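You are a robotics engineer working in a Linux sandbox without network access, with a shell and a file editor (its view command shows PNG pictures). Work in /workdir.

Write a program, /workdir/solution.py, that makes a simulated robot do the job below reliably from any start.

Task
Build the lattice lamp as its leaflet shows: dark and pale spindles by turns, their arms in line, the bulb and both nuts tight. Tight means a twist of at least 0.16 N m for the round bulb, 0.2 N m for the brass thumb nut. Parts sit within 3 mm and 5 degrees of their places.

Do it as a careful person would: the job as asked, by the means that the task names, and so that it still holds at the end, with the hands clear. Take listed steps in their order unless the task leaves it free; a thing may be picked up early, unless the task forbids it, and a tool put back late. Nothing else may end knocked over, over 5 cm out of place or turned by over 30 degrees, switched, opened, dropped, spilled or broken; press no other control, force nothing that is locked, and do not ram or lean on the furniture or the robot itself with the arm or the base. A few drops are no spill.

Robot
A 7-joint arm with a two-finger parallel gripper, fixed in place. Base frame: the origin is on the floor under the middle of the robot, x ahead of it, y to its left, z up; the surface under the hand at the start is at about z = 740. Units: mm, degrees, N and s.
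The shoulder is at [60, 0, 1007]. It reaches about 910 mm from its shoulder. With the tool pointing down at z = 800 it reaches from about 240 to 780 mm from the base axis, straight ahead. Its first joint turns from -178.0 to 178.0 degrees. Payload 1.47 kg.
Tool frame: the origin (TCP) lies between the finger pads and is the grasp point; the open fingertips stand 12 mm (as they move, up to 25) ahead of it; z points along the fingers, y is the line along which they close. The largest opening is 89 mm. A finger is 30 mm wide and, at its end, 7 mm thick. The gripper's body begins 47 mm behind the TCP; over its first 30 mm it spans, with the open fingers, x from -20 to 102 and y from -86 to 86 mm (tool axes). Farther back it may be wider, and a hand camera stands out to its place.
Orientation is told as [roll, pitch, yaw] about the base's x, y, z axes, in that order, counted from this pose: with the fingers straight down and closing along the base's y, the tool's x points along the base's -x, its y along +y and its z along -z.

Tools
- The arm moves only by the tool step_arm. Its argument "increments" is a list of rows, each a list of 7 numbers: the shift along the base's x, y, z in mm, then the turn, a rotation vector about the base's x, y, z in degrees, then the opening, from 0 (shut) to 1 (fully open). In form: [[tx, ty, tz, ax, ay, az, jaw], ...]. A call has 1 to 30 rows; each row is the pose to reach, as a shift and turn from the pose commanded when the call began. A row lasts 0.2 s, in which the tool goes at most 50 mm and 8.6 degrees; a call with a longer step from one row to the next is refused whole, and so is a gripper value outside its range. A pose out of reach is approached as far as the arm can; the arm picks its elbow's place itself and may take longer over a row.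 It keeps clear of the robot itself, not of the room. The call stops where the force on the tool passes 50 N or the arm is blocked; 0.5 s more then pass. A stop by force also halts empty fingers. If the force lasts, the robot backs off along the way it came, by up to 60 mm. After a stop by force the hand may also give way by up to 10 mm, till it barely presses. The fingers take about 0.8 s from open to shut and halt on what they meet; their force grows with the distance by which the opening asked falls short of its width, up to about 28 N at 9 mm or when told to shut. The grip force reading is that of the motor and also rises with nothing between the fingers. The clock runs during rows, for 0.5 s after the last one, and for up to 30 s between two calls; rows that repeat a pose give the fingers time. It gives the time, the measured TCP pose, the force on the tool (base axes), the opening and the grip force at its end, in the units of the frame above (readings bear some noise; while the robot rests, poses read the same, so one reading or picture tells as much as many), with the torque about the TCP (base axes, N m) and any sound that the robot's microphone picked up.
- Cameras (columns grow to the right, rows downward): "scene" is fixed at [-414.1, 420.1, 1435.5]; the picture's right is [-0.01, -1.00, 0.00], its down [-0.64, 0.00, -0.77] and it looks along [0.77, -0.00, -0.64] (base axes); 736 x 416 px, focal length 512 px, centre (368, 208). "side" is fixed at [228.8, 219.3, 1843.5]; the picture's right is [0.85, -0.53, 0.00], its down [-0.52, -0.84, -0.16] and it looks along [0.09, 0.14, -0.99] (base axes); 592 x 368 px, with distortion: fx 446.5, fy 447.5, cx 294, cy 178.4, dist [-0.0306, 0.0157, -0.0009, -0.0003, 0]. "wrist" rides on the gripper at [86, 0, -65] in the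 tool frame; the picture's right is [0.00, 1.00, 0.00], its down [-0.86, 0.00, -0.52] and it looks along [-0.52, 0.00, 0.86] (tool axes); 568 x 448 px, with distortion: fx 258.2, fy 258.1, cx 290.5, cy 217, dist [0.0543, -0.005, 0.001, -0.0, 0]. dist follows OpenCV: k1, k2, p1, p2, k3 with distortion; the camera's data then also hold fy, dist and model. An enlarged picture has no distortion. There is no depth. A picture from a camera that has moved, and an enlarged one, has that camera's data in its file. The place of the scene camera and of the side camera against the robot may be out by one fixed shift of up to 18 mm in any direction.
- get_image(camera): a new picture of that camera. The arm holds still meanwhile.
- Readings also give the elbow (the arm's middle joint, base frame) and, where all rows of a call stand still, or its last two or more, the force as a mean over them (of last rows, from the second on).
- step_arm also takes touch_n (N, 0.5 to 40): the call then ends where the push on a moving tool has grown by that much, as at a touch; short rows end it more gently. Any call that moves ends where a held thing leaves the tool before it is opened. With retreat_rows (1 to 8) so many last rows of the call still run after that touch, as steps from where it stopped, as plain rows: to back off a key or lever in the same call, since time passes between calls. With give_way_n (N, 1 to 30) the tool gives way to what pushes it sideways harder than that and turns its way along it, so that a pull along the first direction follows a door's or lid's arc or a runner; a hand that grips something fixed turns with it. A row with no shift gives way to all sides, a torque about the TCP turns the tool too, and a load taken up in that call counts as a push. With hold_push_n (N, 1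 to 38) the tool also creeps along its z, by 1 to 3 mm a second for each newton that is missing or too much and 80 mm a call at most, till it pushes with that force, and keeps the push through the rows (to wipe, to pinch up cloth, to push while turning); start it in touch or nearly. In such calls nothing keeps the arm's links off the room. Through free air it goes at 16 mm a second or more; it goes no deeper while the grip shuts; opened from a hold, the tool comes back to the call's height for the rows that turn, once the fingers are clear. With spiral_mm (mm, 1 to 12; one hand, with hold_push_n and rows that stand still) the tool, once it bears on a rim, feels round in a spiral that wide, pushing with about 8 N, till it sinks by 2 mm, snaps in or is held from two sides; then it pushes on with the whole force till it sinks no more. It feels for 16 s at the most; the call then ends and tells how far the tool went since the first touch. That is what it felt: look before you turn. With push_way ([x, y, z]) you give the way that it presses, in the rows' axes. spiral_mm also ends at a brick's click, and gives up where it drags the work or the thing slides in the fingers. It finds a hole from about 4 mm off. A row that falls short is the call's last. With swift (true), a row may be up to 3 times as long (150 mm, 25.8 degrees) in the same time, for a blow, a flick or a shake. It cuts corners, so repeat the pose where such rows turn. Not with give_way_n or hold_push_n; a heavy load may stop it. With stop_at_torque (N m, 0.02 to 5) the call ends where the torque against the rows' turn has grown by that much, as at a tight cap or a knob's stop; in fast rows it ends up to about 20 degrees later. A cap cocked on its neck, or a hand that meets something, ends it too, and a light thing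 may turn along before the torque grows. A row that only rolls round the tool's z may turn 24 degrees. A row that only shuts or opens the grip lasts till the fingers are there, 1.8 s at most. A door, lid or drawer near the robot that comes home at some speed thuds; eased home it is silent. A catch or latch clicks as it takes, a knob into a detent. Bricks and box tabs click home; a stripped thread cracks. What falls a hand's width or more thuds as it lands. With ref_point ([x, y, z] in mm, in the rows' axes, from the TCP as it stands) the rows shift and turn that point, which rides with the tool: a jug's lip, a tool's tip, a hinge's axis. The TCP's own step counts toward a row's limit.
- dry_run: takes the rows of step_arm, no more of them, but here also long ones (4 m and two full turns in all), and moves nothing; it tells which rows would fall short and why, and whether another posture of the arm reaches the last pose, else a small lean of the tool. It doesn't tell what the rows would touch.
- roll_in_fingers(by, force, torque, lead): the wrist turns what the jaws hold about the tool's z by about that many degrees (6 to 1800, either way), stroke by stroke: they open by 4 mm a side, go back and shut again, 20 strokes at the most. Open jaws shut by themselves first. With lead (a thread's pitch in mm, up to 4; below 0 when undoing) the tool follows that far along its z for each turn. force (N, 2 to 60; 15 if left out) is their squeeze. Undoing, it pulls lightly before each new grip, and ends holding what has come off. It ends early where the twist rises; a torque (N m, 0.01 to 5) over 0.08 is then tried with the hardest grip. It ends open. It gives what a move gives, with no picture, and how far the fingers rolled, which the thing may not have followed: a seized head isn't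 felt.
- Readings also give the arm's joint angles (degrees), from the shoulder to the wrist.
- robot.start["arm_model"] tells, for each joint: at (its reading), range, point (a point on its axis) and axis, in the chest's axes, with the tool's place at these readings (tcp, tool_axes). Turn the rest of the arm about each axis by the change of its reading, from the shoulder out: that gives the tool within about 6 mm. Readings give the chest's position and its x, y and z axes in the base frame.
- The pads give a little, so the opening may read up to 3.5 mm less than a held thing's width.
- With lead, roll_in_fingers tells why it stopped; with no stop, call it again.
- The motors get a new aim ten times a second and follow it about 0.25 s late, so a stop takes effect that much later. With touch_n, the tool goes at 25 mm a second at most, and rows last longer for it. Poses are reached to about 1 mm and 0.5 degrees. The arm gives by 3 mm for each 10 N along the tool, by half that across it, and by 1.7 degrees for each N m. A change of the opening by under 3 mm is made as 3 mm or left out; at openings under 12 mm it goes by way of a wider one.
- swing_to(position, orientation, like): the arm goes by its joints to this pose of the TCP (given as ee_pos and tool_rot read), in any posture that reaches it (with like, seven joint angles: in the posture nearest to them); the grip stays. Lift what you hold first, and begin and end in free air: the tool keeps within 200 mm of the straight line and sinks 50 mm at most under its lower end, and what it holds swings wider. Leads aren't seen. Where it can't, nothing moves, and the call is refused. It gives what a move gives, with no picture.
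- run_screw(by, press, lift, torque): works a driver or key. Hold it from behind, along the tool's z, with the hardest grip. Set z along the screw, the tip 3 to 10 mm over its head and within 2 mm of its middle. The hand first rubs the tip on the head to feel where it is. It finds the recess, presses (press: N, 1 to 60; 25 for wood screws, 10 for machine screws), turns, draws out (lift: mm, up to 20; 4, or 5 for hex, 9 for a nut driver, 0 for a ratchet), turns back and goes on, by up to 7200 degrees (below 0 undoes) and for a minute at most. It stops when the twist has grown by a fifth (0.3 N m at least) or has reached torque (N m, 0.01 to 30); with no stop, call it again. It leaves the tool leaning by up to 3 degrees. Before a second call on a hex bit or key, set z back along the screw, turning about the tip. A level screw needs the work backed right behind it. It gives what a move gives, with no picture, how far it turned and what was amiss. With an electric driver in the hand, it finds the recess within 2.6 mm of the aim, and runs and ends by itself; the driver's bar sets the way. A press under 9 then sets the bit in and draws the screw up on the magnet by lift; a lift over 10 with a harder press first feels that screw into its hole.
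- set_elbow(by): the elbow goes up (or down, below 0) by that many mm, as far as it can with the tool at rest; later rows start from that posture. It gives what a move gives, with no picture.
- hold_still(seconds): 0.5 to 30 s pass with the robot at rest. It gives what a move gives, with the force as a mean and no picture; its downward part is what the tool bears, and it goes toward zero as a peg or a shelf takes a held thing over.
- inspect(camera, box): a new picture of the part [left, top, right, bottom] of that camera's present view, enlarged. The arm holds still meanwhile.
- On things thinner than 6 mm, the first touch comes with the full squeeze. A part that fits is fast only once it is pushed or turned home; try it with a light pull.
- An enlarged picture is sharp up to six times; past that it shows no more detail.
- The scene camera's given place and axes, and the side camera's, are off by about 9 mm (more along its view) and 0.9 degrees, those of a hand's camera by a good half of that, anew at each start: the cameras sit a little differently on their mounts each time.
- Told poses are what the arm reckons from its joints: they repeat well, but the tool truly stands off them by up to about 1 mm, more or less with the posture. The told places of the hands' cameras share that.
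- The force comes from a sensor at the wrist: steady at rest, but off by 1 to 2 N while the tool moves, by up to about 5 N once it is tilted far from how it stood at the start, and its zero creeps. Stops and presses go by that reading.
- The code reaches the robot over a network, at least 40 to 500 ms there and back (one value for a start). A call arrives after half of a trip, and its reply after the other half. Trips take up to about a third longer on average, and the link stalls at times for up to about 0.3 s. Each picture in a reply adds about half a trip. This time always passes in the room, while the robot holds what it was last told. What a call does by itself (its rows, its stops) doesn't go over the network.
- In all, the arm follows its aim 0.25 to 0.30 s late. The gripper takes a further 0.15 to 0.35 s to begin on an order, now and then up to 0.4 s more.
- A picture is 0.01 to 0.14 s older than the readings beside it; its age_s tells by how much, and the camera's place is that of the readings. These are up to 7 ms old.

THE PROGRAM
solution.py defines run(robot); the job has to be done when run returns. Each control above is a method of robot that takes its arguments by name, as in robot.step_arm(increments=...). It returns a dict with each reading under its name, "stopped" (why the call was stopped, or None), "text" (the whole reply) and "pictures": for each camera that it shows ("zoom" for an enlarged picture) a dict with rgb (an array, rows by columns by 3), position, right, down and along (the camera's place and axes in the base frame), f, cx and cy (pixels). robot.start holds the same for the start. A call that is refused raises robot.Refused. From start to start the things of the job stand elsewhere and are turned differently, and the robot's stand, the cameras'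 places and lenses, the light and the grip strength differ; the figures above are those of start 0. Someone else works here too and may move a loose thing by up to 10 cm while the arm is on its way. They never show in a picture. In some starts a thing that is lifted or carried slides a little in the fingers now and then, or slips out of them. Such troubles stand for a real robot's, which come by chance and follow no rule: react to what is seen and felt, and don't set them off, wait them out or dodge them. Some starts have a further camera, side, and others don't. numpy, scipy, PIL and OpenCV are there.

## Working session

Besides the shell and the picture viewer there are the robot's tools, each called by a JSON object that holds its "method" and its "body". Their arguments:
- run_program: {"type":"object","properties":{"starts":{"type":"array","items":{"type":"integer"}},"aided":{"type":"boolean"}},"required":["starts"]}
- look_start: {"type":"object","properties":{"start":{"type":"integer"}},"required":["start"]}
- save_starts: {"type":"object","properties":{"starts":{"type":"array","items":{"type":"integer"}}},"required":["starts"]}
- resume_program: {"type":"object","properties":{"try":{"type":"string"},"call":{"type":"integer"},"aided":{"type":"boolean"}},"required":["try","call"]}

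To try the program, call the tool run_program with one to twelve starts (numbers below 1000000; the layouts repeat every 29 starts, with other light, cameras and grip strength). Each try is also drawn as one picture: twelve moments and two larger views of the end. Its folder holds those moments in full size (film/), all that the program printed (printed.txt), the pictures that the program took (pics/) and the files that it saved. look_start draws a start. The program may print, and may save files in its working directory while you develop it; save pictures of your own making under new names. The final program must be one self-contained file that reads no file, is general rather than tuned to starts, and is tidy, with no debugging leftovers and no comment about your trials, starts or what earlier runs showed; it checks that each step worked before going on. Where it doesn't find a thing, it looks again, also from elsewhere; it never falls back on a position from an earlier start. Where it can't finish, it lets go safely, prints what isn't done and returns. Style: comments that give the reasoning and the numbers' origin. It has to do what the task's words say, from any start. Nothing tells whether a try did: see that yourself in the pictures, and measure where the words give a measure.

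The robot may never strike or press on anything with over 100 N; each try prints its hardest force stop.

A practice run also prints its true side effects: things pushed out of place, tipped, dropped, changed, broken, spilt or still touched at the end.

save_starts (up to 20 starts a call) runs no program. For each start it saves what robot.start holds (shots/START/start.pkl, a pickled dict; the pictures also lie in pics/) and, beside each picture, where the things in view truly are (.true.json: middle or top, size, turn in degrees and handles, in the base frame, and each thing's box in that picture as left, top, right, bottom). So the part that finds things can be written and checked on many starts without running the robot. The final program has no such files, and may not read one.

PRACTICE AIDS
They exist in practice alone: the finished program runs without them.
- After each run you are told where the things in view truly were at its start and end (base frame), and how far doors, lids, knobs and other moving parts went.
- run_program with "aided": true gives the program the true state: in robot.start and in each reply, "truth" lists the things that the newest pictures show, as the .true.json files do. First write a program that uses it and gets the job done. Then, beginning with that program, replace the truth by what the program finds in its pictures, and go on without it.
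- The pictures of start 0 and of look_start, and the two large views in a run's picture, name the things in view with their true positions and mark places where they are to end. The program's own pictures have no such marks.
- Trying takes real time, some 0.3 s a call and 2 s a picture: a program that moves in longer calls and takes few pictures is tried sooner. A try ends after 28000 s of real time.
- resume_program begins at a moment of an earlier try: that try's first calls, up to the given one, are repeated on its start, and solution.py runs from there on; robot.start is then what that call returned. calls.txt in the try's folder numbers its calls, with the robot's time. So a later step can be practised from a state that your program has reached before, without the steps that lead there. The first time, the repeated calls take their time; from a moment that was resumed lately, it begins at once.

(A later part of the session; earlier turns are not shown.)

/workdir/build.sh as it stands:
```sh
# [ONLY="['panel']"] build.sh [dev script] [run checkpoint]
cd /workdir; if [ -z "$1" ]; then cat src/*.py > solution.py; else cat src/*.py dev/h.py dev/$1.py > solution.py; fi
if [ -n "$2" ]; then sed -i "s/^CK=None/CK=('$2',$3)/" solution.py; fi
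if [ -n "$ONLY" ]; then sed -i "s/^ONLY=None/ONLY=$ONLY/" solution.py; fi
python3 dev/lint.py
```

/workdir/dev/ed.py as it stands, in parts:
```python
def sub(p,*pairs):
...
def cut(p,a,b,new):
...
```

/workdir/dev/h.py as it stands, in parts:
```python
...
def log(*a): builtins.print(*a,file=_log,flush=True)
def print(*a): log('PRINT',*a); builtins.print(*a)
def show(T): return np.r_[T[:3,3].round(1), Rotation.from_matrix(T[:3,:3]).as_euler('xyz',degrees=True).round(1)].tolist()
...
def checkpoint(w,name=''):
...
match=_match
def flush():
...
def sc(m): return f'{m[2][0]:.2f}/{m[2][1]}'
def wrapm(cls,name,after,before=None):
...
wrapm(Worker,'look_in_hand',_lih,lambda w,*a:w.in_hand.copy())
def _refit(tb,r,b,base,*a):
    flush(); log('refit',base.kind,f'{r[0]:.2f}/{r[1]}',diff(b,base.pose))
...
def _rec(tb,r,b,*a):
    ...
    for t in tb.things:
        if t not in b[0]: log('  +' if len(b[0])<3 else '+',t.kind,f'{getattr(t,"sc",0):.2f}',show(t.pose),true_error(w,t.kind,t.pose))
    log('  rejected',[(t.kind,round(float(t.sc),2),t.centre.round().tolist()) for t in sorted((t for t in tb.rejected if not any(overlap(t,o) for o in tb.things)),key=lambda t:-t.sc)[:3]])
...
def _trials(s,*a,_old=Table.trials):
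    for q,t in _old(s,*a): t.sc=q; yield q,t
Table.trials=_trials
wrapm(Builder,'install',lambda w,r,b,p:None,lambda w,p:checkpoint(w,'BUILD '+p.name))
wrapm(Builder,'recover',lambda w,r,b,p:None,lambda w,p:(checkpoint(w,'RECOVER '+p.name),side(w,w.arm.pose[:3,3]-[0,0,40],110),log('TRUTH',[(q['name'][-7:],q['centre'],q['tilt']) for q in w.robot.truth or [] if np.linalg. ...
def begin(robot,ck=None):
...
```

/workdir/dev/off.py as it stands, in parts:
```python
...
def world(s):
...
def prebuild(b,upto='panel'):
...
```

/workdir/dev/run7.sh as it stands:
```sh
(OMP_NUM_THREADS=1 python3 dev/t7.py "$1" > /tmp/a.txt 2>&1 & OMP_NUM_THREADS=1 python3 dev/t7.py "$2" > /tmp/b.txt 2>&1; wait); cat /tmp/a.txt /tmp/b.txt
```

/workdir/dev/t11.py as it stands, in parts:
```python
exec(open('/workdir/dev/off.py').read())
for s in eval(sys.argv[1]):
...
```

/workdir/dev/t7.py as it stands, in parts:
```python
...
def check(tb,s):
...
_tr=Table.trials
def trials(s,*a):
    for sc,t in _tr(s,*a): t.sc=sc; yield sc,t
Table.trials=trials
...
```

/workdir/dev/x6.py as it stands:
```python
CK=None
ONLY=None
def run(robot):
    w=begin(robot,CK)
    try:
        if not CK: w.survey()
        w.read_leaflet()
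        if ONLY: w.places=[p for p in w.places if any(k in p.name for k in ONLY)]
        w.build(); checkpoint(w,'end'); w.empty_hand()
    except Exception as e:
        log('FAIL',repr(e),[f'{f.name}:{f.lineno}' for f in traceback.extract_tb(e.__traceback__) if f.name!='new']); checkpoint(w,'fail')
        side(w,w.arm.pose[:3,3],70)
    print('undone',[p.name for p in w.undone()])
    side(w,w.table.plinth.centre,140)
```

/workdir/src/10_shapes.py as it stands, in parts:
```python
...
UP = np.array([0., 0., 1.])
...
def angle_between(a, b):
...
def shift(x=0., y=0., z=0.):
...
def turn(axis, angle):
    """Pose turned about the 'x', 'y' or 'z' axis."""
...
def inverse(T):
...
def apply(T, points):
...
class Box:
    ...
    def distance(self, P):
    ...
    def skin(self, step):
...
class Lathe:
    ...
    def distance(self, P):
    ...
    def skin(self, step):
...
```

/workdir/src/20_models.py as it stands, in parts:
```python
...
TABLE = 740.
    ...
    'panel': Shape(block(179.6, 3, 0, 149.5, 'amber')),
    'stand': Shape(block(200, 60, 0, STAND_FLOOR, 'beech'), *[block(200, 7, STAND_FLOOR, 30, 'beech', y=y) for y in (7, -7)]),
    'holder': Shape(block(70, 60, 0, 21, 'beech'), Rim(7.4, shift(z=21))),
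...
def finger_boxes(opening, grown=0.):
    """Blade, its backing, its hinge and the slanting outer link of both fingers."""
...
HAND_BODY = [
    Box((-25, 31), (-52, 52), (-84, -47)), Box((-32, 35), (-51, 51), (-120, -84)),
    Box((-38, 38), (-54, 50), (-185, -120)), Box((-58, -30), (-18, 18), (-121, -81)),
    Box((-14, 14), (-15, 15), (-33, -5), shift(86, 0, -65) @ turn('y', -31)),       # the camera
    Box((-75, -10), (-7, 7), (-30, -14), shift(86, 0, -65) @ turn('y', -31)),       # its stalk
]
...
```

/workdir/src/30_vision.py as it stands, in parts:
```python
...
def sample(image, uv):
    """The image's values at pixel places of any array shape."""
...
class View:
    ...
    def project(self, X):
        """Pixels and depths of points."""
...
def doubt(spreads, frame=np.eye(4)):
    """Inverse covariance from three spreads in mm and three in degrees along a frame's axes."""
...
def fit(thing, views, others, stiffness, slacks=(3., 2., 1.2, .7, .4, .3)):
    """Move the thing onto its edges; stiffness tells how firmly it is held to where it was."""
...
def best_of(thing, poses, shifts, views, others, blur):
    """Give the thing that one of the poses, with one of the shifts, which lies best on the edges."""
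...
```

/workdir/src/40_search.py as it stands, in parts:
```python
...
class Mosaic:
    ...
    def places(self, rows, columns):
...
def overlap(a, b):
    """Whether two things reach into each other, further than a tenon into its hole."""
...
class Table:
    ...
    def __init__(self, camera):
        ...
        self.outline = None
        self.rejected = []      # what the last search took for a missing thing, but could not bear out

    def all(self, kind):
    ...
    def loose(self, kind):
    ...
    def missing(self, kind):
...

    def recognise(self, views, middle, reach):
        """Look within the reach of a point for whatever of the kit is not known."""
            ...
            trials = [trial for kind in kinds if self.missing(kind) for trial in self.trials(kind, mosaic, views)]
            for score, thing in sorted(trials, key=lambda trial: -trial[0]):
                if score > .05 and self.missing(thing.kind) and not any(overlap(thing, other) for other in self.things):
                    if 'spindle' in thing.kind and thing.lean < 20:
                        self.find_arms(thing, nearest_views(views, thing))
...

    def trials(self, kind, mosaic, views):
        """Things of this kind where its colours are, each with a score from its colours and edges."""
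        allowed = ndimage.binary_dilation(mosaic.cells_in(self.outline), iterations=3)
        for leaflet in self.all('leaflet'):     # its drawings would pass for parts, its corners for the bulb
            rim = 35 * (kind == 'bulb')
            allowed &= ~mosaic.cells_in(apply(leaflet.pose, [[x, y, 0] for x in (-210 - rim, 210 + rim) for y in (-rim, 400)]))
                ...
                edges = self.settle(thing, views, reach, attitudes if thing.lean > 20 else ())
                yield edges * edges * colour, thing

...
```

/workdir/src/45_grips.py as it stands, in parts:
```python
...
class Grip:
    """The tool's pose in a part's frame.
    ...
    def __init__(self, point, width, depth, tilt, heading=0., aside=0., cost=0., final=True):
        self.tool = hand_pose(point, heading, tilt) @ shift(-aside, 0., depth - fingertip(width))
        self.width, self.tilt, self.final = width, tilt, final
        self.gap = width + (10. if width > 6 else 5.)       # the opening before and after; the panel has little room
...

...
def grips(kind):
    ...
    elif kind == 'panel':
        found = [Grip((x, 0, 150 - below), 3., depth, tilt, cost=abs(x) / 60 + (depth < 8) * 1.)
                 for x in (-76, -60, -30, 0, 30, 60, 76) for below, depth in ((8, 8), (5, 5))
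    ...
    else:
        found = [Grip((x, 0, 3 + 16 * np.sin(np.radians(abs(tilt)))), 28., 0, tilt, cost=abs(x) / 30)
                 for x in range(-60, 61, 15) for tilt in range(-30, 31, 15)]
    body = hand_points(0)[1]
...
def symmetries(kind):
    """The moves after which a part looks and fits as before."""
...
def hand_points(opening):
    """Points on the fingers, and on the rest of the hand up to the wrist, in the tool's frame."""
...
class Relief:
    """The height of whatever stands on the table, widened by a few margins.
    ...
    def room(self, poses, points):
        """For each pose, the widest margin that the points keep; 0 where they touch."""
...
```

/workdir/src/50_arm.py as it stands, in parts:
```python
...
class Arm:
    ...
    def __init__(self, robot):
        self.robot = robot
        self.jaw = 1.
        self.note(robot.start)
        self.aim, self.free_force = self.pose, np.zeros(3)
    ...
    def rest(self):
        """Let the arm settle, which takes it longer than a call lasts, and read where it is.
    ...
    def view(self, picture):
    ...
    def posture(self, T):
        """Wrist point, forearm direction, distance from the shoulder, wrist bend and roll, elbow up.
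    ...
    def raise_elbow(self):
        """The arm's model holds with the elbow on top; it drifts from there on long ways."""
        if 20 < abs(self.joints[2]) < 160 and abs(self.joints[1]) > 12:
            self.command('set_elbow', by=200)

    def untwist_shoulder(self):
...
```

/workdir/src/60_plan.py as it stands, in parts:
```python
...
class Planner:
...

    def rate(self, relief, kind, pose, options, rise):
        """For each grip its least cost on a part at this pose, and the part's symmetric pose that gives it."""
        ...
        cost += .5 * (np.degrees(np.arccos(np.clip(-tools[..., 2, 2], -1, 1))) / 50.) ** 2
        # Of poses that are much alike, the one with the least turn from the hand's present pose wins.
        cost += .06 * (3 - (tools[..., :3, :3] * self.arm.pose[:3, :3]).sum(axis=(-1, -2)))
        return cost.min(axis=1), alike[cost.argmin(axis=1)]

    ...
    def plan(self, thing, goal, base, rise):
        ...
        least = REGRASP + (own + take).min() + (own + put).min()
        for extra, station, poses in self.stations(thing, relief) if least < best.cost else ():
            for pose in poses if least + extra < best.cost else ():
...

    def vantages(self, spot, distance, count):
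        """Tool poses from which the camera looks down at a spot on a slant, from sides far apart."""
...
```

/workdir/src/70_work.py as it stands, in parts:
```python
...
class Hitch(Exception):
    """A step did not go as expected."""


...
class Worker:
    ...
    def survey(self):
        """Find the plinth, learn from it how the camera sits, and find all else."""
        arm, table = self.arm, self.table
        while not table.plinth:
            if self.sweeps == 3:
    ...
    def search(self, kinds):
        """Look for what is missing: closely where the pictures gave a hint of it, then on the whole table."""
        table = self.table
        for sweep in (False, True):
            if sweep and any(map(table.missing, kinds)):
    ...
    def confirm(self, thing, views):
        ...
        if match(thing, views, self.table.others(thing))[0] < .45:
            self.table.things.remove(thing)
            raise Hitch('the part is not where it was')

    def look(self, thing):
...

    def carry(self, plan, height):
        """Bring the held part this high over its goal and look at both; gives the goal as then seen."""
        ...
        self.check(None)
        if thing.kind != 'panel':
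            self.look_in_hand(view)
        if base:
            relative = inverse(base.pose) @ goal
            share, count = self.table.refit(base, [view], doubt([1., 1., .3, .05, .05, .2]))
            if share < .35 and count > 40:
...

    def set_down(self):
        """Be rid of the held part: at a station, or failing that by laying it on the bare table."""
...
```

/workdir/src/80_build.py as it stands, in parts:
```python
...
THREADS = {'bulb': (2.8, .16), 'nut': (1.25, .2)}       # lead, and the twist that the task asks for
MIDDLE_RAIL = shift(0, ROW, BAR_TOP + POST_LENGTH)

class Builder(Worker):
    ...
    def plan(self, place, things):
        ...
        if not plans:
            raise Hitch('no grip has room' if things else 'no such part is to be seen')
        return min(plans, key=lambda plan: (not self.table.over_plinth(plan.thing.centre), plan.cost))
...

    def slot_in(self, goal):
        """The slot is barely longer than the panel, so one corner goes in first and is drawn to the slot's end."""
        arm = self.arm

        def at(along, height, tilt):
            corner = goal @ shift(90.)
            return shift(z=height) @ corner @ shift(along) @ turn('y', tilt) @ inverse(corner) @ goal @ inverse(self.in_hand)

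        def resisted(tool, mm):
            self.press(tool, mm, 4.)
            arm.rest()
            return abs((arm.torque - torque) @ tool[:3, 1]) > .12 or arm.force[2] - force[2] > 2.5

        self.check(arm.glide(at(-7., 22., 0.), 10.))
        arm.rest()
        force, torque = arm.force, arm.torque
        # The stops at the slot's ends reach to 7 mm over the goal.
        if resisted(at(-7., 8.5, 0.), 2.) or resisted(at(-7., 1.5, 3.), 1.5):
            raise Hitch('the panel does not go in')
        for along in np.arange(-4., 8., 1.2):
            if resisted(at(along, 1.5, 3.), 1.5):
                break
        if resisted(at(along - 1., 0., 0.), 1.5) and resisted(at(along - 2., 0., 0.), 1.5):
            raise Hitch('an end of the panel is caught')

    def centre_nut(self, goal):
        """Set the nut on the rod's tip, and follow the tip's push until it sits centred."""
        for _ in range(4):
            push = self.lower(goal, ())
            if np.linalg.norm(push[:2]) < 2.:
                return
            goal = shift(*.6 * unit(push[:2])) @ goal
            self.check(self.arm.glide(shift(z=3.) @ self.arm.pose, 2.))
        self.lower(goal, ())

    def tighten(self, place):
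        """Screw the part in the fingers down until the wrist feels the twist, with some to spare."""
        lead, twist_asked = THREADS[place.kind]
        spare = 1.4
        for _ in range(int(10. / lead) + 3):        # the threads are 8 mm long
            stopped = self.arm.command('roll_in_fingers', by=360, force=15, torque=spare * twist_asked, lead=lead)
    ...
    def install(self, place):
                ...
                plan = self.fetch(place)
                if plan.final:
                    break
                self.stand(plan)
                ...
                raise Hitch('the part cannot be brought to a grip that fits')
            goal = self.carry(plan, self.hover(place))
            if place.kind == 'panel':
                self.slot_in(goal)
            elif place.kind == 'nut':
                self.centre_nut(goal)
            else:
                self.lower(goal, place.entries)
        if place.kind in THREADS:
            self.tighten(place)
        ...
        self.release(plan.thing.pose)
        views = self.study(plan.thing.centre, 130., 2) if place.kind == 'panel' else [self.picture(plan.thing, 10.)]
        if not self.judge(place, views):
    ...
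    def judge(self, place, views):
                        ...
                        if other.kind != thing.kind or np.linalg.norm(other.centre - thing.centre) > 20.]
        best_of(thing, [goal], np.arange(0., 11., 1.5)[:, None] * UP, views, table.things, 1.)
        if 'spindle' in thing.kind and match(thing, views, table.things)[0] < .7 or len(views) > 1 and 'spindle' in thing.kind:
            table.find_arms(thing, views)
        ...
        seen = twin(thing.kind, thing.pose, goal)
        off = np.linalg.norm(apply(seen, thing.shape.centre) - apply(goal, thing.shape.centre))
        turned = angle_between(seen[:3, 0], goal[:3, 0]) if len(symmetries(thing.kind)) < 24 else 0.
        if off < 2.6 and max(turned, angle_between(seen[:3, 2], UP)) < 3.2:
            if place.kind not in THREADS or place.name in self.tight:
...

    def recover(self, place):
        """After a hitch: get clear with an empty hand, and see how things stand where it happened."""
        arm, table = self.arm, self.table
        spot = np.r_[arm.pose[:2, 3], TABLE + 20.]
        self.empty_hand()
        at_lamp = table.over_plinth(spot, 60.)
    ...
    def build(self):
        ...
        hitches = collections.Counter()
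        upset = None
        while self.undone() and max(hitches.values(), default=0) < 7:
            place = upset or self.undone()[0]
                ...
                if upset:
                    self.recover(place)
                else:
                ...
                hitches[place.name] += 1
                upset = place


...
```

View /workdir/v/m.png

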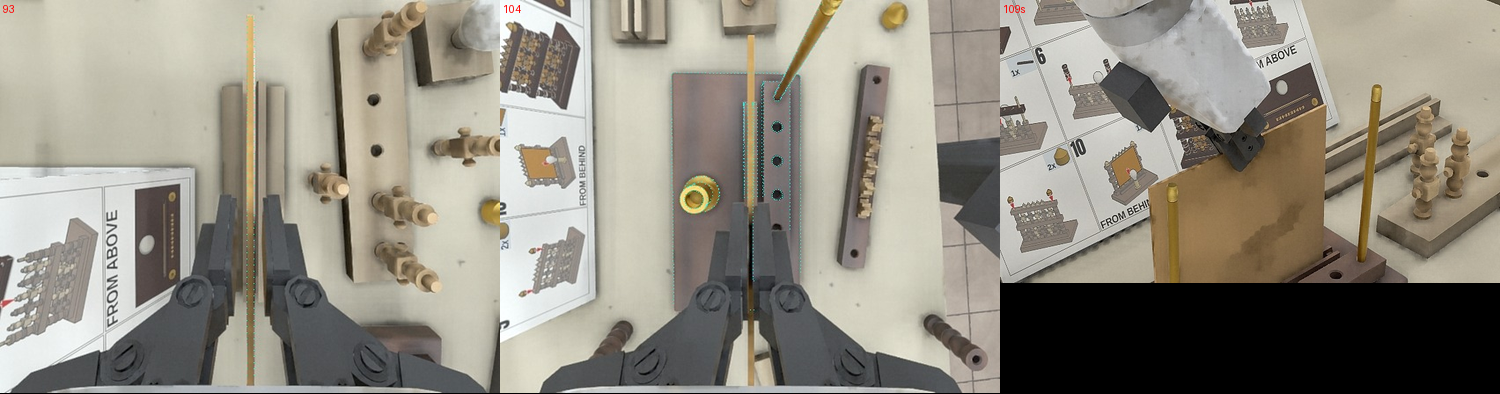

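```bash
cd /workdir && cat > /tmp/e.py <<'EOF'
exec(open('/workdir/dev/ed.py').read())
sub('src/20_models.py',("STAND_FLOOR, 30, 'beech'","STAND_FLOOR, 34, 'beech'"))
cut('src/45_grips.py',"        found = [Grip((x, 0, 150 - below)","    else:\n        found = [Grip((x, 0, 3 +",
"""        # Behind the top rail the fingers only have room upright, between the crest and a nut.  There the
        # camera stands out beyond the panel's end and sees its foot.
        found = [Grip((66, 0, 143.5), 3., 6, 0)]
        found += [Grip((x, 0, 138), 3., 11, tilt, cost=abs(x - 30) / 150, final=False)
                  for x in (-76, -40, 0, 40, 66, 76) for tilt in range(-75, 76, 15)]
""")
sub('src/45_grips.py',("        self.width, self.tilt, self.final = width, tilt, final","        self.point, self.width, self.tilt, self.final = point, width, tilt, final"))
sub('src/50_arm.py',("        self.jaw = 1.\n","        self.jaw, self.elbow_roll = 1., 0.\n"),
("""        if 20 < abs(self.joints[2]) < 160 and abs(self.joints[1]) > 12:
            self.command('set_elbow', by=200)
""","""        roll = self.joints[2]
        if 20 < abs(roll) < 160 and abs(roll - self.elbow_roll) > 15 and abs(self.joints[1]) > 12:
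            self.command('set_elbow', by=200)
            self.elbow_roll = self.joints[2]
"""))
sub('src/60_plan.py',("self.stations(thing, relief) if least","self.stations(thing, relief, thing.kind == 'panel') if least"),
("    def vantages(",'''    def footing(self, panel, holds):
        """A pose on the bare table in which the panel can be held by each of these grips."""
        relief = Relief(self.table.others(panel))
        poses = np.array([pose @ flip for _, _, station in self.stations(panel, relief, True)
                          for pose in station for flip in symmetries('panel')])
        cost = sum(self.costs(relief, poses @ grip.tool, grip.gap, 50.) for grip in holds)
        return poses[(cost + self.turning(poses @ holds[0].tool)).argmin()]

    def vantages('''),
("""        # Of poses that are much alike, the one with the least turn from the hand's present pose wins.
        cost += .06 * (3 - (tools[..., :3, :3] * self.arm.pose[:3, :3]).sum(axis=(-1, -2)))
""","        cost += self.turning(tools)\n"),
("    def rate(",'''    def turning(self, tools):
        """Of poses that are much alike, the one with the least turn from the hand's present pose wins."""
        return .06 * (3 - (tools[..., :3, :3] * self.arm.pose[:3, :3]).sum(axis=(-1, -2)))

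    def rate('''))
# phantoms
sub('src/40_search.py',
("        self.rejected = []      # what the last search took for a missing thing, but could not bear out\n",
 "        self.rejected = []      # what the last search took for a missing thing, but could not bear out\n"
 "        self.refuted = []       # what a close look showed not to be there\n"),
("""    def recognise(self, views, middle, reach):""","""    def credible(self, thing, edges, score, close):
        \"\"\"Real things score over 0.05 from afar and show half of their edges from close by.\"\"\"
        if not self.missing(thing.kind) or any(overlap(thing, other) for other in self.things):
            return False
        doubted = any(other.kind == thing.kind and overlap(thing, other) for other in self.refuted)
        return score > .05 and (edges > .5 if close else not doubted)

    def recognise(self, views, middle, reach):"""),
("""            for score, thing in sorted(trials, key=lambda trial: -trial[0]):
                if score > .05 and self.missing(thing.kind) and not any(overlap(thing, other) for other in self.things):
""","""            for score, edges, thing in sorted(trials, key=lambda trial: -trial[0]):
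                if self.credible(thing, edges, score, reach < 300.):
"""),
("yield edges * edges * colour, thing","yield edges * edges * colour, edges, thing"),
("""iterations=3)
""","""iterations=3)
        allowed &= np.linalg.norm(mosaic.places(*np.indices(allowed.shape)), axis=-1) < 1020.      # the arm's reach
"""))
sub('src/70_work.py',
('''    """A step did not go as expected."""
''','''    """A step did not go as expected, at the hand or else at the given spot."""

    def __init__(self, text, spot=None):
        super().__init__(text)
        self.spot = spot
'''),
("""            self.table.things.remove(thing)
            raise Hitch('the part is not where it was')""","""            self.table.things.remove(thing)
            self.table.refuted.append(thing)
            raise Hitch('the part is not where it was', thing.centre)"""),
("""        if thing.kind != 'panel':
            self.look_in_hand(view)
""","""        if thing.kind != 'panel':
            self.look_in_hand(view)
        elif self.grip.final:
            self.look_along_panel(view)
"""),
("    def carry(",'''    def look_along_panel(self, view):
        """Of the held panel the camera sees one narrow end; where that stops tells how it has turned in the fingers."""
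        panel = self.held
        self.track()
        others, pivot = self.table.others(panel), panel.pose @ shift(*self.grip.point)
        fit(panel, [view], others, doubt([.02, 1.5, .02, 1., .02, .02], panel.pose), (2., 1.2, .7, .5, .4, .3))
        heights = np.arange(-70., 70., .5)
        end = apply(panel.pose, np.outer(heights, UP) + [panel.shape.solids[0].half[0], 0, 0])
        tone = sample(view.tone, view.project(end)[0])
        amber = np.linalg.norm((tone - np.median(tone[heights > 45], axis=0)) / [.35, .1, .18], axis=1) < 1.
        foot = end[np.cumsum(amber - .5).argmin()]
        angles = np.arange(-10., 10., .1)
        poses = [pivot @ turn('y', angle) @ inverse(pivot) @ panel.pose for angle in angles]
        corners = view.project(np.array([apply(pose, [panel.shape.solids[0].half[0], 0, 0]) for pose in poses]))[0]
        panel.pose = poses[np.linalg.norm(corners - view.project(foot)[0], axis=1).argmin()]
        self.in_hand = inverse(self.arm.pose) @ panel.pose

    def carry('''),
("    def set_down(",'''    def change_grip(self, grip):
        """Stand the panel on the table and move the fingers along it, open so little that they keep it upright."""
        arm, panel = self.arm, self.held
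        pose = self.planner.footing(panel, (self.grip, grip))
        self.travel(shift(z=25.) @ pose @ inverse(self.in_hand))
        self.lower(pose, ())
        arm.set_opening(grip.gap)
        self.check(arm.glide(pose @ shift(self.grip.point[0] - grip.point[0], 0, -5.) @ grip.tool, 12.))
        self.check(arm.glide(pose @ grip.tool, 10.))
        arm.rest()
        arm.set_opening(0.)
        arm.rest()
        self.grip, self.in_hand = grip, squared(inverse(arm.pose) @ pose, inverse(grip.tool))
        self.check(arm.glide(shift(z=30) @ arm.aim, 8.))

    def set_down('''))
cut('src/80_build.py',"    def slot_in(","    def centre_nut(",'''    def slot_in(self, goal):
        """The slot is barely longer than the panel, so one corner goes in first and is drawn to the slot's end."""
        arm = self.arm

        def at(along, height, tilt=3.):
            corner = goal @ shift(90.)
            return (shift(z=height) @ corner @ shift(along, across) @ turn('y', tilt) @ inverse(corner)
                    @ goal @ inverse(self.in_hand))

        def resisted(tool, mm):
            self.press(tool, mm, 4.)
            arm.rest()
            return abs((arm.torque - torque) @ tool[:3, 1]) > .12 or arm.force[2] - force[2] > 2.

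        # The slot's mouth lies 11 mm over the goal and takes the panel from 1.6 mm off; the stops at its ends reach to 7.
        for across in (0., 2., -2., 4., -4.):
            self.check(arm.glide(at(-7., 15.), 6.))
            arm.rest()
            force, torque = arm.force, arm.torque
            if not resisted(at(-7., 1.5), 1.5):
                break
            self.check(arm.glide(at(-7., 15.), 6.))
        else:
            raise Hitch('the panel does not go in')
        for along in np.arange(-4., 8., 1.2):
            if resisted(at(along, 1.5), 1.5):
                break
        if resisted(at(along - 1., 0., 0.), 1.5) and resisted(at(along - 2., 0., 0.), 1.5):
            raise Hitch('an end of the panel is caught')

    def put_panel(self, place, plan):
        """The panel can't be laid aside, so after a miss it is squared up on the table and brought anew."""
        for attempt in range(4):
            if attempt or not plan.final:
                self.change_grip(grips('panel')[0])
            base, goal = self.goal(place)
            goal = self.planner.rate(Relief(self.table.others(self.held)), 'panel', goal @ place.before, [self.grip], 30.)[1][0]
            try:
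                return self.slot_in(self.carry(plan._replace(base=base, goal=goal), self.hover(place)))
            except Hitch as hitch:
                if not self.held or attempt == 3:
                    raise
                print(f'{place.name}: {hitch}')
                self.rise()

''')
sub('src/80_build.py',
("""            raise Hitch('no grip has room' if things else 'no such part is to be seen')""",
"""            raise Hitch('no grip has room', things[0].centre) if things else Hitch('no such part is to be seen')"""),
("""                if plan.final:
                    break""","""                if plan.final or place.kind == 'panel':
                    break"""),
("""            goal = self.carry(plan, self.hover(place))
            if place.kind == 'panel':
                self.slot_in(goal)
            elif place.kind == 'nut':
                self.centre_nut(goal)
            else:
                self.lower(goal, place.entries)
""","""            if place.kind == 'panel':
                self.put_panel(place, plan)
            elif place.kind == 'nut':
                self.centre_nut(self.carry(plan, self.hover(place)))
            else:
                self.lower(self.carry(plan, self.hover(place)), place.entries)
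"""),
("self.study(plan.thing.centre, 130., 2) if place.kind == 'panel'","self.study(plan.thing.centre, 130., 3) if place.kind == 'panel'"),
("""        best_of(thing, [goal], np.arange(0., 11., 1.5)[:, None] * UP, views, table.things, 1.)
""","""        # The slot's play lets the panel lean by 3.6 degrees either way.
        leans = (-3.6, 0., 3.6) if place.kind == 'panel' else (0.,)
        best_of(thing, [goal @ turn('x', lean) for lean in leans], np.arange(0., 11., 1.5)[:, None] * UP, views, table.things, 1.)
"""),
("""        off = np.linalg.norm(apply(seen, thing.shape.centre) - apply(goal, thing.shape.centre))
""","""        mark = thing.shape.centre * (place.kind != 'panel')
        off = np.linalg.norm(apply(seen, mark) - apply(goal, mark))
"""),
("max(turned, angle_between(seen[:3, 2], UP)) < 3.2:","max(turned, angle_between(seen[:3, 2], UP)) < (4.6 if place.kind == 'panel' else 3.2):"),
("""    def recover(self, place):""","""    def recover(self, place, spot):"""),
("        spot = np.r_[arm.pose[:2, 3], TABLE + 20.]\n",""),
("        arm, table = self.arm, self.table\n        self.empty_hand()","        table = self.table\n        self.empty_hand()"),
("        upset = None\n        while","        upset = spot = None\n        while"),
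("self.recover(place)","self.recover(place, spot)"),
("""                upset = place
""","""                upset, spot = place, getattr(hitch, 'spot', None)
                spot = np.r_[(self.arm.pose[:3, 3] if spot is None else spot)[:2], TABLE + 20.]
"""),
("default=0) < 7:","default=0) < PATIENCE:"),
("MIDDLE_RAIL = ","PATIENCE = 7        # hitches at one place\nMIDDLE_RAIL = "))
sub('dev/h.py',("for q,t in _old(s,*a): t.sc=q; yield q,t","for q,e,t in _old(s,*a): t.sc=q; t.ed=e; yield q,e,t"),
("lambda w,r,b,p:None,lambda w,p:(checkpoint(w,'RECOVER","lambda w,r,b,*a:None,lambda w,p,*a:(checkpoint(w,'RECOVER"),
("""f'{getattr(t,"sc",0):.2f}',show""","""f'{getattr(t,"sc",0):.2f}/{getattr(t,"ed",0):.2f}',show"""),
("def _refit(","""def _lap(w,r,b,v):
    t=w.held; match(t,[v],w.table.others(t)); m=flush(); log('along panel',v.n,sc(m[-1]),'change in panel axes',show(inverse(b)@w.in_hand))
wrapm(Worker,'look_along_panel',_lap,lambda w,*a:w.in_hand.copy())
def _refit("""))
sub('dev/t7.py',("for sc,t in _tr(s,*a): t.sc=sc; yield sc,t","for sc,e,t in _tr(s,*a): t.sc=sc; yield sc,e,t"))
sub('dev/x6.py',("ONLY=None\n","ONLY=None\nPATIENCE=3\n"))
EOF
python3 /tmp/e.py && bash build.sh && python3 dev/t12.py && python3 dev/t11.py "(1,2,4,8,10,13,14,17,18,19)"
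```

```text
1 panel r635 az19 rel-54 lean 2.0 z 13.5 slot r500 az37 rel19 n 49 30 0 0 best [ 66.   0. 162.] 0 0.1 inf
2 panel r584 az-28 rel-58 lean 1.0 z 13.6 slot r441 az-9 rel9 n 49 30 0 0 best [ 66.   0. 162.] 0 0.0 inf
4 panel r787 az7 rel-45 lean 0.8 z 12.5 slot r479 az23 rel-66 n 49 27 0 0 best [ 66.   0. 162.] 0 inf inf
8 panel r767 az4 rel-53 lean 0.2 z 13.0 slot r510 az23 rel-64 n 49 30 0 0 best [ 66.   0. 162.] 0 inf inf
10 panel r829 az9 rel-55 lean 1.3 z 16.6 slot r591 az30 rel13 n 49 8 0 0 best [ 66.   0. 162.] 0 inf inf
13 panel r722 az21 rel-79 lean 0.9 z 16.9 slot r515 az44 rel-84 n 49 9 0 0 best [ 66.   0. 162.] 0 inf inf
14 panel r805 az12 rel-50 lean 0.2 z 13.3 slot r577 az28 rel-66 n 49 15 1 0 best [ 66.   0. 162.] 0 inf 1.5
17 panel r781 az12 rel-44 lean 1.1 z 15.1 slot r576 az35 rel-81 n 49 22 1 0 best [ 66.   0. 162.] 0 inf 1.5
18 panel r694 az-36 rel-53 lean 0.7 z 13.2 slot r442 az-13 rel-89 n 49 43 0 0 best [ 66.   0. 162.] 0 0.0 inf
19 panel r759 az12 rel-62 lean 0.5 z 16.6 slot r536 az33 rel-65 n 49 24 0 0 best [ 66.   0. 162.] 0 inf inf
1 2 bu*:5/-36 bu:0/0 po:2/40 po:2/40 da:4/20 da:3/20 pa:2/0 da:3/-10 pa:2/0 mi:2/-15 po:0/0 po:0/-10 pa:1/0 pa:1/10 da:0/0 pa:0/0 da*:6/-15 da:0/0 to:1/-15 nu:1/0 nu:2/0 panel:FAIL
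2 2 bu:2/0 po:2/40 po:2/40 lower spindle 5:FAIL da:2/20 pa:3/0 da:3/-10 pa:2/0 mi:2/-15 po:0/-10 po:0/10 pa:0/-10 pa:0/10 da:0/0 pa:1/0 da:0/0 to:2/30 nu:1/0 nu:1/0 panel:FAIL
4 2 bu:0/0 po:2/40 po:2/40 da:2/20 da:3/20 pa:2/0 da:3/-10 pa:2/0 mi:2/-15 po:0/0 upper right post:FAIL pa:1/10 pa:1/10 da:0/0 pa:1/-20 da:1/10 to:1/-15 nu:1/0 nu:1/0 panel:FAIL
8 2 bu*:5/24 bu:0/0 po:2/40 po:2/40 da:2/30 da:2/20 pa:2/0 da:3/-10 pa:2/0 mi:2/-15 po:0/0 po:2/-45 pa:1/10 pa:1/20 da:0/0 pa:1/-20 da:0/0 top rail:FAIL nu:1/0 nu:1/0 panel:FAIL
10 3 bu:4/0 po:2/40 po:2/40 da:3/20 da:1/20 pa:3/0 da:3/-10 pa:2/0 mi:2/-15 po:0/-10 po:0/0 pa:1/0 pa:2/20 da:1/-20 pa*:6/40 pa:0/0 da:4/-30 to:1/-15 nu:4/-1.5 nu:1/0 panel:FAIL
13 2 bu*:6/-48 bu:0/0 po:2/40 po:3/40 da:1/20 da:2/20 pa:2/0 da:3/-10 pa:2/0 mi:2/-15 po:0/0 po:2/-45 pa:1/0 pa:1/0 da:1/-20 pa:0/-10 da:1/-20 to:1/15 nu:1/0 nu:1/0 panel:FAIL
14 2 bu:0/0 po:2/40 po:2/40 da:1/20 da:2/20 pa:2/0 da:3/-10 pa:2/0 mi:2/-15 po:1/-10 po:3/-60 pa:1/10 pa:1/-20 da:1/-20 pa*:7/-40 pa:0/0 da*:5/-15 da:0/0 to:1/-15 nu:1/0 nu:1/0 pa*:7/30 pa:2/0
17 2 bu:0/0 po:2/40 po:2/40 da:2/30 da:3/20 pa:2/0 da:3/-10 pa:2/0 mi:2/-15 po:3/-60 po:4/-60 pa:1/0 pa:1/-10 da:1/-10 pa:0/0 da:1/-20 to:1/-15 nu:1/0 nu:1/0 pa*:7/30 pa:2/0
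18 2 bu:0/0 po:2/40 po:2/40 da:2/30 da:2/20 pa:2/0 pa:2/0 da:3/-10 mi:2/-15 po:0/0 po:0/10 pa:1/0 pa:1/0 da:0/0 da:0/0 pa:1/-20 to:2/-30 nu:1/0 nu:1/0 panel:FAIL
19 3 bu*:7/-48 bu:0/0 po:2/40 po:2/40 da:2/30 da:2/20 pa:2/0 da:3/-10 pa:2/0 mi:2/-15 po:0/0 po:0/-10 pa:1/10 pa:0/-10 da*:5/-15 da:0/0 pa:0/0 da:0/-10 to:1/-15 nu:1/0 nu:1/0 panel:FAIL
```

```bash
cd /workdir && cat > dev/t13.py <<'EOF'
exec(open('/workdir/dev/off.py').read())
b=world(1); pl=prebuild(b); goal=b.goal(pl)[1]@pl.before; t=b.table.all('panel')[0]
lamp=[o for o in b.table.things if o.place or o.kind=='plinth']; relief=Relief(lamp)
for x in (0,30,60,66,70,74):
  out=[]
  for below,depth in ((8,8),(6,6),(5,5),(4,4)):
    g=Grip((x,0,149.5-below),3.,depth,0); T=goal@g.tool
    ds=[]
    for k,box in enumerate(finger_boxes(8)+HAND_BODY):
        P=apply(T@box.at,box.skin(1.5)); ds.append(min((o.shape.distance(apply(inverse(o.pose),P)).min(),o.kind,k//2) for o in lamp))
    d=min(ds); out.append(f'{below}: {d[0]:.1f} {d[1][:3]}{d[2]} room {[relief.room([T],p)[0] for p in hand_points(8)]}'.replace('np.float64',''))
  print(x,' | '.join(out))
EOF
python3 dev/t13.py
cat > dev/t14.py <<'EOF'
exec(open('/workdir/dev/off.py').read())
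for s,name in ((2,'lower spindle 5'),(4,'upper right post'),(8,'top rail')):
    b=world(s)
    for pl in b.places:
        if pl.name==name: break
        while True:
            p=b.plan(pl,b.table.loose(pl.kind)); p.thing.pose=b.goal(pl)[1] if p.final else p.goal; p.thing.place=pl.name if p.final else None
            if p.final: break
    G=grips(pl.kind)
    for t in b.table.loose(pl.kind)[:2]:
        relief=Relief(b.table.others(t)); goal=b.goal(pl)[1]
        take,_=b.planner.rate(relief,t.kind,t.pose,G,50.); put,_=b.planner.rate(relief,t.kind,goal,G,b.hover(pl))
        print(s,name,show(t.pose),'r',np.hypot(*(t.centre-b.arm.shoulder)[:2]).round(),'goal',show(goal),'takes',np.isfinite(take).sum(),'puts',[(g.tilt,round(c,1)) for g,c in zip(G,put) if np.isfinite(c) and g.final][:8])
        print('   near',[(o.kind,round(float(o.shape.distance(apply(inverse(o.pose)@t.pose,t.shape.skin)).min()),1)) for o in b.table.others(t) if o.shape.distance(apply(inverse(o.pose)@t.pose,t.shape.skin)).min()<40])
EOF
python3 dev/t14.py
```

```text
0 8: -2.5 top4 room [(0.0), (15.0)] | 6: 0.3 top3 room [(0.0), (15.0)] | 5: 0.4 top3 room [(0.0), (15.0)] | 4: 0.5 top3 room [(0.0), (15.0)]
30 8: -2.5 top4 room [(0.0), (15.0)] | 6: 0.3 top3 room [(0.0), (15.0)] | 5: 0.4 top3 room [(0.0), (15.0)] | 4: 0.5 top3 room [(0.0), (15.0)]
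60 8: 0.1 top3 room [(0.0), (15.0)] | 6: 0.3 top3 room [(0.0), (15.0)] | 5: 0.6 top3 room [(0.0), (15.0)] | 4: 0.7 top3 room [(0.0), (15.0)]
66 8: 1.2 top2 room [(0.0), (15.0)] | 6: 2.0 top3 room [(0.0), (15.0)] | 5: 2.6 top3 room [(2.0), (15.0)] | 4: 4.0 top1 room [(2.0), (15.0)]
70 8: 1.2 top2 room [(2.0), (15.0)] | 6: 3.9 top1 room [(2.0), (15.0)] | 5: 4.0 top1 room [(2.0), (15.0)] | 4: 4.0 top1 room [(2.0), (15.0)]
74 8: 1.2 top2 room [(2.0), (15.0)] | 6: 3.9 top1 room [(2.0), (15.0)] | 5: 4.0 top1 room [(2.0), (15.0)] | 4: 4.0 top1 room [(2.0), (15.0)]
2 lower spindle 5 [437.5, 396.3, 740.1, 0.01, -0.0, 16.46] r 547.0 goal [568.1, -96.4, 772.9, 0.04, 0.04, 0.32] takes 67 puts []
   near []
2 lower spindle 5 [557.3, 288.8, 751.0, 0.01, -0.01, 101.43] r 575.0 goal [568.1, -96.4, 772.9, 0.04, 0.04, 0.32] takes 54 puts []
   near [('rack', -9.1), ('dark spindle', 13.0), ('dark spindle', 13.0)]
4 upper right post [226.7, 473.6, 752.0, -178.7, 86.11, -136.59] r 529.0 goal [557.4, 95.3, 863.9, -0.01, -0.03, -43.27] takes 0 puts [(-60, np.float64(1.0)), (-50, np.float64(0.7)), (-40, np.float64(0.5)), (-30, np.float64(0.4)), (-20, np.float64(0.3)), (-10, np.float64(0.2)), (0, np.float64(0.2)), (10, np.float64(0.2))]
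   near [('pegs', 0.2), ('rack', 17.8)]
8 top rail [474.3, 97.1, 740.1, -0.01, -0.01, 139.84] r 426.0 goal [511.2, 178.6, 925.8, -0.09, 0.07, -40.79] takes 0 puts [(-30, np.float64(0.4)), (-15, np.float64(0.3)), (0, np.float64(0.2)), (15, np.float64(0.3)), (30, np.float64(0.4)), (-30, np.float64(0.4)), (-15, np.float64(0.3)), (0, np.float64(0.2))]
   near [('nut', 27.0)]
```

```bash
cd /workdir && sed -i 's/found = \[Grip((66, 0, 143.5), 3., 6, 0)\]/found = [Grip((70, 0, 143.5), 3., 6, 0)]/; s/for x in (-76, -40, 0, 40, 66, 76) for tilt/for x in (-76, -40, 0, 40, 76) for tilt/' src/45_grips.py && cat > dev/t14.py <<'EOF'
exec(open('/workdir/dev/off.py').read())
def why(b,t,pose,G,rise):
    for g in G:
      for S in symmetries(t.kind)[::1 if len(symmetries(t.kind))<9 else 6]:
        T=pose@S@g.tool
        if T[2,2]>-.2: continue
        f,body=hand_points(round(g.gap)); out=[]
        for P in (f,body):
            X=apply(T,P); d=min([(o.shape.distance(apply(inverse(o.pose),X)).min(),o.kind) for o in b.table.others(t)]+[(X[:,2].min()-740,'table')]); out.append(f'{d[0]:.1f} {d[1]}')
        po=b.arm.posture(T)
        print('  ',g.point,g.tilt,f'strain {b.arm.strain(T[None])[0]:.1f} {b.arm.strain((shift(z=rise)@T)[None])[0]:.1f} span {po[2]:.0f} bend {po[3]:.0f} roll {po[4]:.0f}',out)
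for s,name in ((2,'lower spindle 5'),(4,'upper right post'),(8,'top rail')):
    b=world(s)
    for pl in b.places:
        if pl.name==name: break
        while True:
            p=b.plan(pl,b.table.loose(pl.kind)); p.thing.pose=b.goal(pl)[1] if p.final else p.goal; p.thing.place=pl.name if p.final else None
            if p.final: break
    G=grips(pl.kind); t=b.table.loose(pl.kind)[0]; print(s,name)
    if s==2: why(b,t,b.goal(pl)[1],[g for g in G[:11] if abs(g.tilt)>15],37)
    if s==4: why(b,t,t.pose,[g for g in G if g.tilt in (-75,60)],50)
    if s==8: why(b,t,t.pose,[g for g in G if g.point[0] in (0,60) and g.tilt in (0,30)],50)
EOF
python3 dev/t14.py
```

```text
2 lower spindle 5
   (0, 0, 40) -50 strain inf inf span 362 bend 19 roll -160 ['-4.9 bulb', '-0.8 plinth']
   (0, 0, 40) -50 strain inf inf span 667 bend 130 roll 170 ['2.8 post', '-1.5 leaflet']
   (0, 0, 40) -40 strain inf inf span 353 bend 10 roll -168 ['4.6 bulb', '-0.3 plinth']
   (0, 0, 40) -40 strain 1.1 1.2 span 627 bend 108 roll 172 ['2.6 post', '-1.5 plinth']
   (0, 0, 40) -30 strain inf inf span 432 bend 13 roll -20 ['6.7 post', '-0.4 plinth']
   (0, 0, 40) -30 strain 0.8 0.7 span 585 bend 90 roll 172 ['3.6 post', '-1.8 plinth']
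   (0, 0, 40) -20 strain inf 0.9 span 361 bend 13 roll -26 ['7.9 post', '-2.7 plinth']
   (0, 0, 40) -20 strain 0.7 0.7 span 540 bend 75 roll 172 ['3.2 post', '-1.6 plinth']
   (0, 0, 40) 20 strain 0.0 0.0 span 540 bend 75 roll -8 ['3.2 post', '-1.6 plinth']
   (0, 0, 40) 20 strain inf 1.3 span 361 bend 13 roll 154 ['7.9 post', '6.2 plinth']
   (0, 0, 40) 30 strain 0.0 0.0 span 585 bend 90 roll -8 ['3.6 post', '0.3 plinth']
   (0, 0, 40) 30 strain inf inf span 432 bend 13 roll 160 ['6.7 post', '10.6 bulb']
   (0, 0, 40) 40 strain 0.3 0.5 span 627 bend 108 roll -8 ['2.6 post', '0.2 plinth']
   (0, 0, 40) 40 strain inf inf span 353 bend 10 roll 12 ['4.6 bulb', '0.5 plinth']
   (0, 0, 40) 50 strain inf inf span 667 bend 130 roll -10 ['2.8 post', '-1.5 leaflet']
   (0, 0, 40) 50 strain inf inf span 362 bend 19 roll 20 ['-4.9 bulb', '-0.8 plinth']
4 upper right post
   (0, 0, 44) 60 strain 0.5 0.4 span 608 bend 90 roll -162 ['-12.8 table', '21.5 rack']
   (0, 0, 44) 60 strain inf inf span 394 bend 11 roll 94 ['-10.0 table', '20.3 pegs']
   (0, 0, 51) -75 strain 0.0 0.0 span 547 bend 67 roll 19 ['0.7 table', '32.0 dark spindle']
   (0, 0, 51) -75 strain 0.8 0.5 span 401 bend 21 roll -139 ['2.5 pegs', '41.8 pegs']
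   (0, 0, 51) 60 strain 0.5 0.4 span 613 bend 93 roll -162 ['-0.5 table', '33.8 rack']
   (0, 0, 51) 60 strain inf inf span 385 bend 12 roll 91 ['2.3 pegs', '33.3 pegs']
8 top rail
   (0, 0, np.float64(3.0)) 0 strain 0.5 0.1 span 350 bend 28 roll -127 ['3.8 table', '19.4 middle rail']
   (0, 0, np.float64(3.0)) 0 strain 0.5 0.1 span 350 bend 28 roll 53 ['3.8 table', '19.3 middle rail']
   (0, 0, np.float64(11.0)) 30 strain 0.9 0.4 span 321 bend 27 roll -54 ['3.7 table', '19.9 middle rail']
   (0, 0, np.float64(11.0)) 30 strain 0.0 0.0 span 451 bend 63 roll 28 ['3.7 table', '18.1 nut']
   (60, 0, np.float64(3.0)) 0 strain 0.6 0.1 span 317 bend 26 roll -120 ['3.8 table', '20.1 middle rail']
   (60, 0, np.float64(3.0)) 0 strain 0.3 0.0 span 388 bend 31 roll 47 ['3.8 table', '18.7 middle rail']
   (60, 0, np.float64(11.0)) 30 strain 0.6 0.1 span 301 bend 31 roll -49 ['3.7 table', '20.6 middle rail']
   (60, 0, np.float64(11.0)) 30 strain 0.0 0.0 span 498 bend 68 roll 27 ['3.7 table', '18.6 middle rail']
```

```bash
cd /workdir && cat > dev/t15.py <<'EOF'
exec(open('/workdir/dev/off.py').read())
b=world(8)
for pl in b.places:
    if pl.name=='top rail': break
    while True:
        p=b.plan(pl,b.table.loose(pl.kind)); p.thing.pose=b.goal(pl)[1] if p.final else p.goal; p.thing.place=pl.name if p.final else None
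        if p.final: break
t=b.table.loose(pl.kind)[0]; g=[g for g in grips(t.kind) if g.point[0]==0 and g.tilt==0][0]; T=t.pose@g.tool
for o in b.table.others(t):
    r=Relief([o]); q=[r.room([T],P)[0] for P in hand_points(38)]
    if min(q)<15: print(o.kind,q,show(inverse(t.pose)@o.pose), [round(o.shape.distance(apply(inverse(o.pose)@T,P)).min(),1) for P in hand_points(38)])
lying=shift(0,0,11.9)@turn('y',90)
for g in grips('post'):
    print(g.point[2],g.tilt,[ (round(apply(lying@S@g.tool,hand_points(round(g.gap))[0])[:,2].min(),1)) for S in symmetries('post')[[0,12]] if (lying@S@g.tool)[2,2]<-.2])
EOF
python3 dev/t15.py | sed 's/np.float64//g'
```

```text
plinth [(4.0), (15.0)] [24.2, -128.3, -0.3, -0.1, 0.06, 179.36] [(20.1), (38.3)]
middle rail [(0.0), (15.0)] [24.5, -85.9, 103.7, -0.1, 0.06, 179.36] [(10.1), (19.4)]
pegs [(4.0), (15.0)] [349.7, -129.8, -0.3, -0.0, 0.0, -3.16] [(230.5), (175.5)]
rack [(4.0), (15.0)] [302.4, -230.0, -0.3, 0.01, 0.01, -3.89] [(215.7), (205.8)]
leaflet [(4.0), (15.0)] [-72.1, -280.2, 0.1, -0.04, 0.05, 174.73] [(226.3), (243.3)]
rack [(4.0), (15.0)] [-305.1, -103.2, -0.2, 0.01, 0.02, -5.78] [(171.2), (163.9)]
holder [(4.0), (15.0)] [-351.4, 28.9, -0.0, 0.01, 0.01, -4.78] [(299.5), (272.8)]
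panel [(4.0), (15.0)] [-294.1, -194.7, 12.9, -0.03, -0.19, -8.3] [(238.7), (228.9)]
nut [(4.0), (15.0)] [-159.2, 22.1, -0.1, -0.01, -0.0, -139.84] [(130.2), (98.2)]
nut [(4.0), (15.0)] [-181.3, -48.3, -0.1, -0.01, -0.0, -139.84] [(153.8), (123.9)]
bulb [(4.0), (15.0)] [23.7, -168.4, 56.6, -0.1, 0.06, 179.36] [(83.1), (94.3)]
post [(4.0), (15.0)] [127.6, -87.0, 41.8, -0.1, 0.06, 179.36] [(108.0), (61.3)]
post [(4.0), (15.0)] [127.5, -87.1, 123.8, -0.1, 0.06, 179.36] [(107.8), (61.3)]
post [(4.0), (15.0)] [-78.5, -84.8, 123.6, -0.1, 0.06, 179.36] [(59.0), (41.5)]
post [(4.0), (15.0)] [-78.4, -84.7, 41.6, -0.1, 0.06, 179.36] [(59.2), (44.1)]
dark spindle [(4.0), (15.0)] [96.6, -86.6, 32.8, -0.1, 0.06, 179.36] [(63.9), (48.5)]
dark spindle [(4.0), (15.0)] [-11.5, -85.6, 114.7, -0.1, 0.06, 179.36] [(21.0), (25.8)]
dark spindle [(4.0), (15.0)] [60.5, -86.4, 114.8, -0.1, 0.06, 179.36] [(50.2), (30.8)]
dark spindle [(4.0), (15.0)] [24.6, -85.8, 32.7, -0.1, 0.06, 179.36] [(9.7), (25.1)]
dark spindle [(4.0), (15.0)] [-47.4, -85.0, 32.7, -0.1, 0.06, 179.36] [(20.8), (28.0)]
pale spindle [(4.0), (15.0)] [24.5, -86.0, 114.7, -0.1, 0.06, 179.36] [(21.0), (26.2)]
pale spindle [(4.0), (15.0)] [60.6, -86.2, 32.8, -0.1, 0.06, 179.36] [(34.3), (30.9)]
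pale spindle [(4.0), (15.0)] [-47.5, -85.2, 114.7, -0.1, 0.06, 179.36] [(37.5), (26.4)]
pale spindle [(4.0), (15.0)] [-11.4, -85.4, 32.7, -0.1, 0.06, 179.36] [(6.5), (24.7)]
pale spindle [(4.0), (15.0)] [96.5, -86.8, 114.8, -0.1, 0.06, 179.36] [(70.3), (41.4)]
stand [(4.0), (15.0)] [-294.1, -194.7, -0.1, 0.01, 0.01, -8.3] [(220.2), (218.4)]
44 -60 [(-9.5)]
44 -50 [(-10.2)]
44 -40 [(-10.3)]
44 -30 [(-9.7)]
44 -20 [(-8.4)]
44 -10 []
44 0 []
44 10 []
44 20 [(-8.4)]
44 30 [(-9.7)]
44 40 [(-10.3)]
44 50 [(-10.2)]
44 60 [(-9.5)]
51 -75 [(4.5)]
51 -60 [(3.1)]
51 -45 [(2.4)]
51 45 [(2.4)]
51 60 [(3.1)]
51 75 [(4.5)]
```

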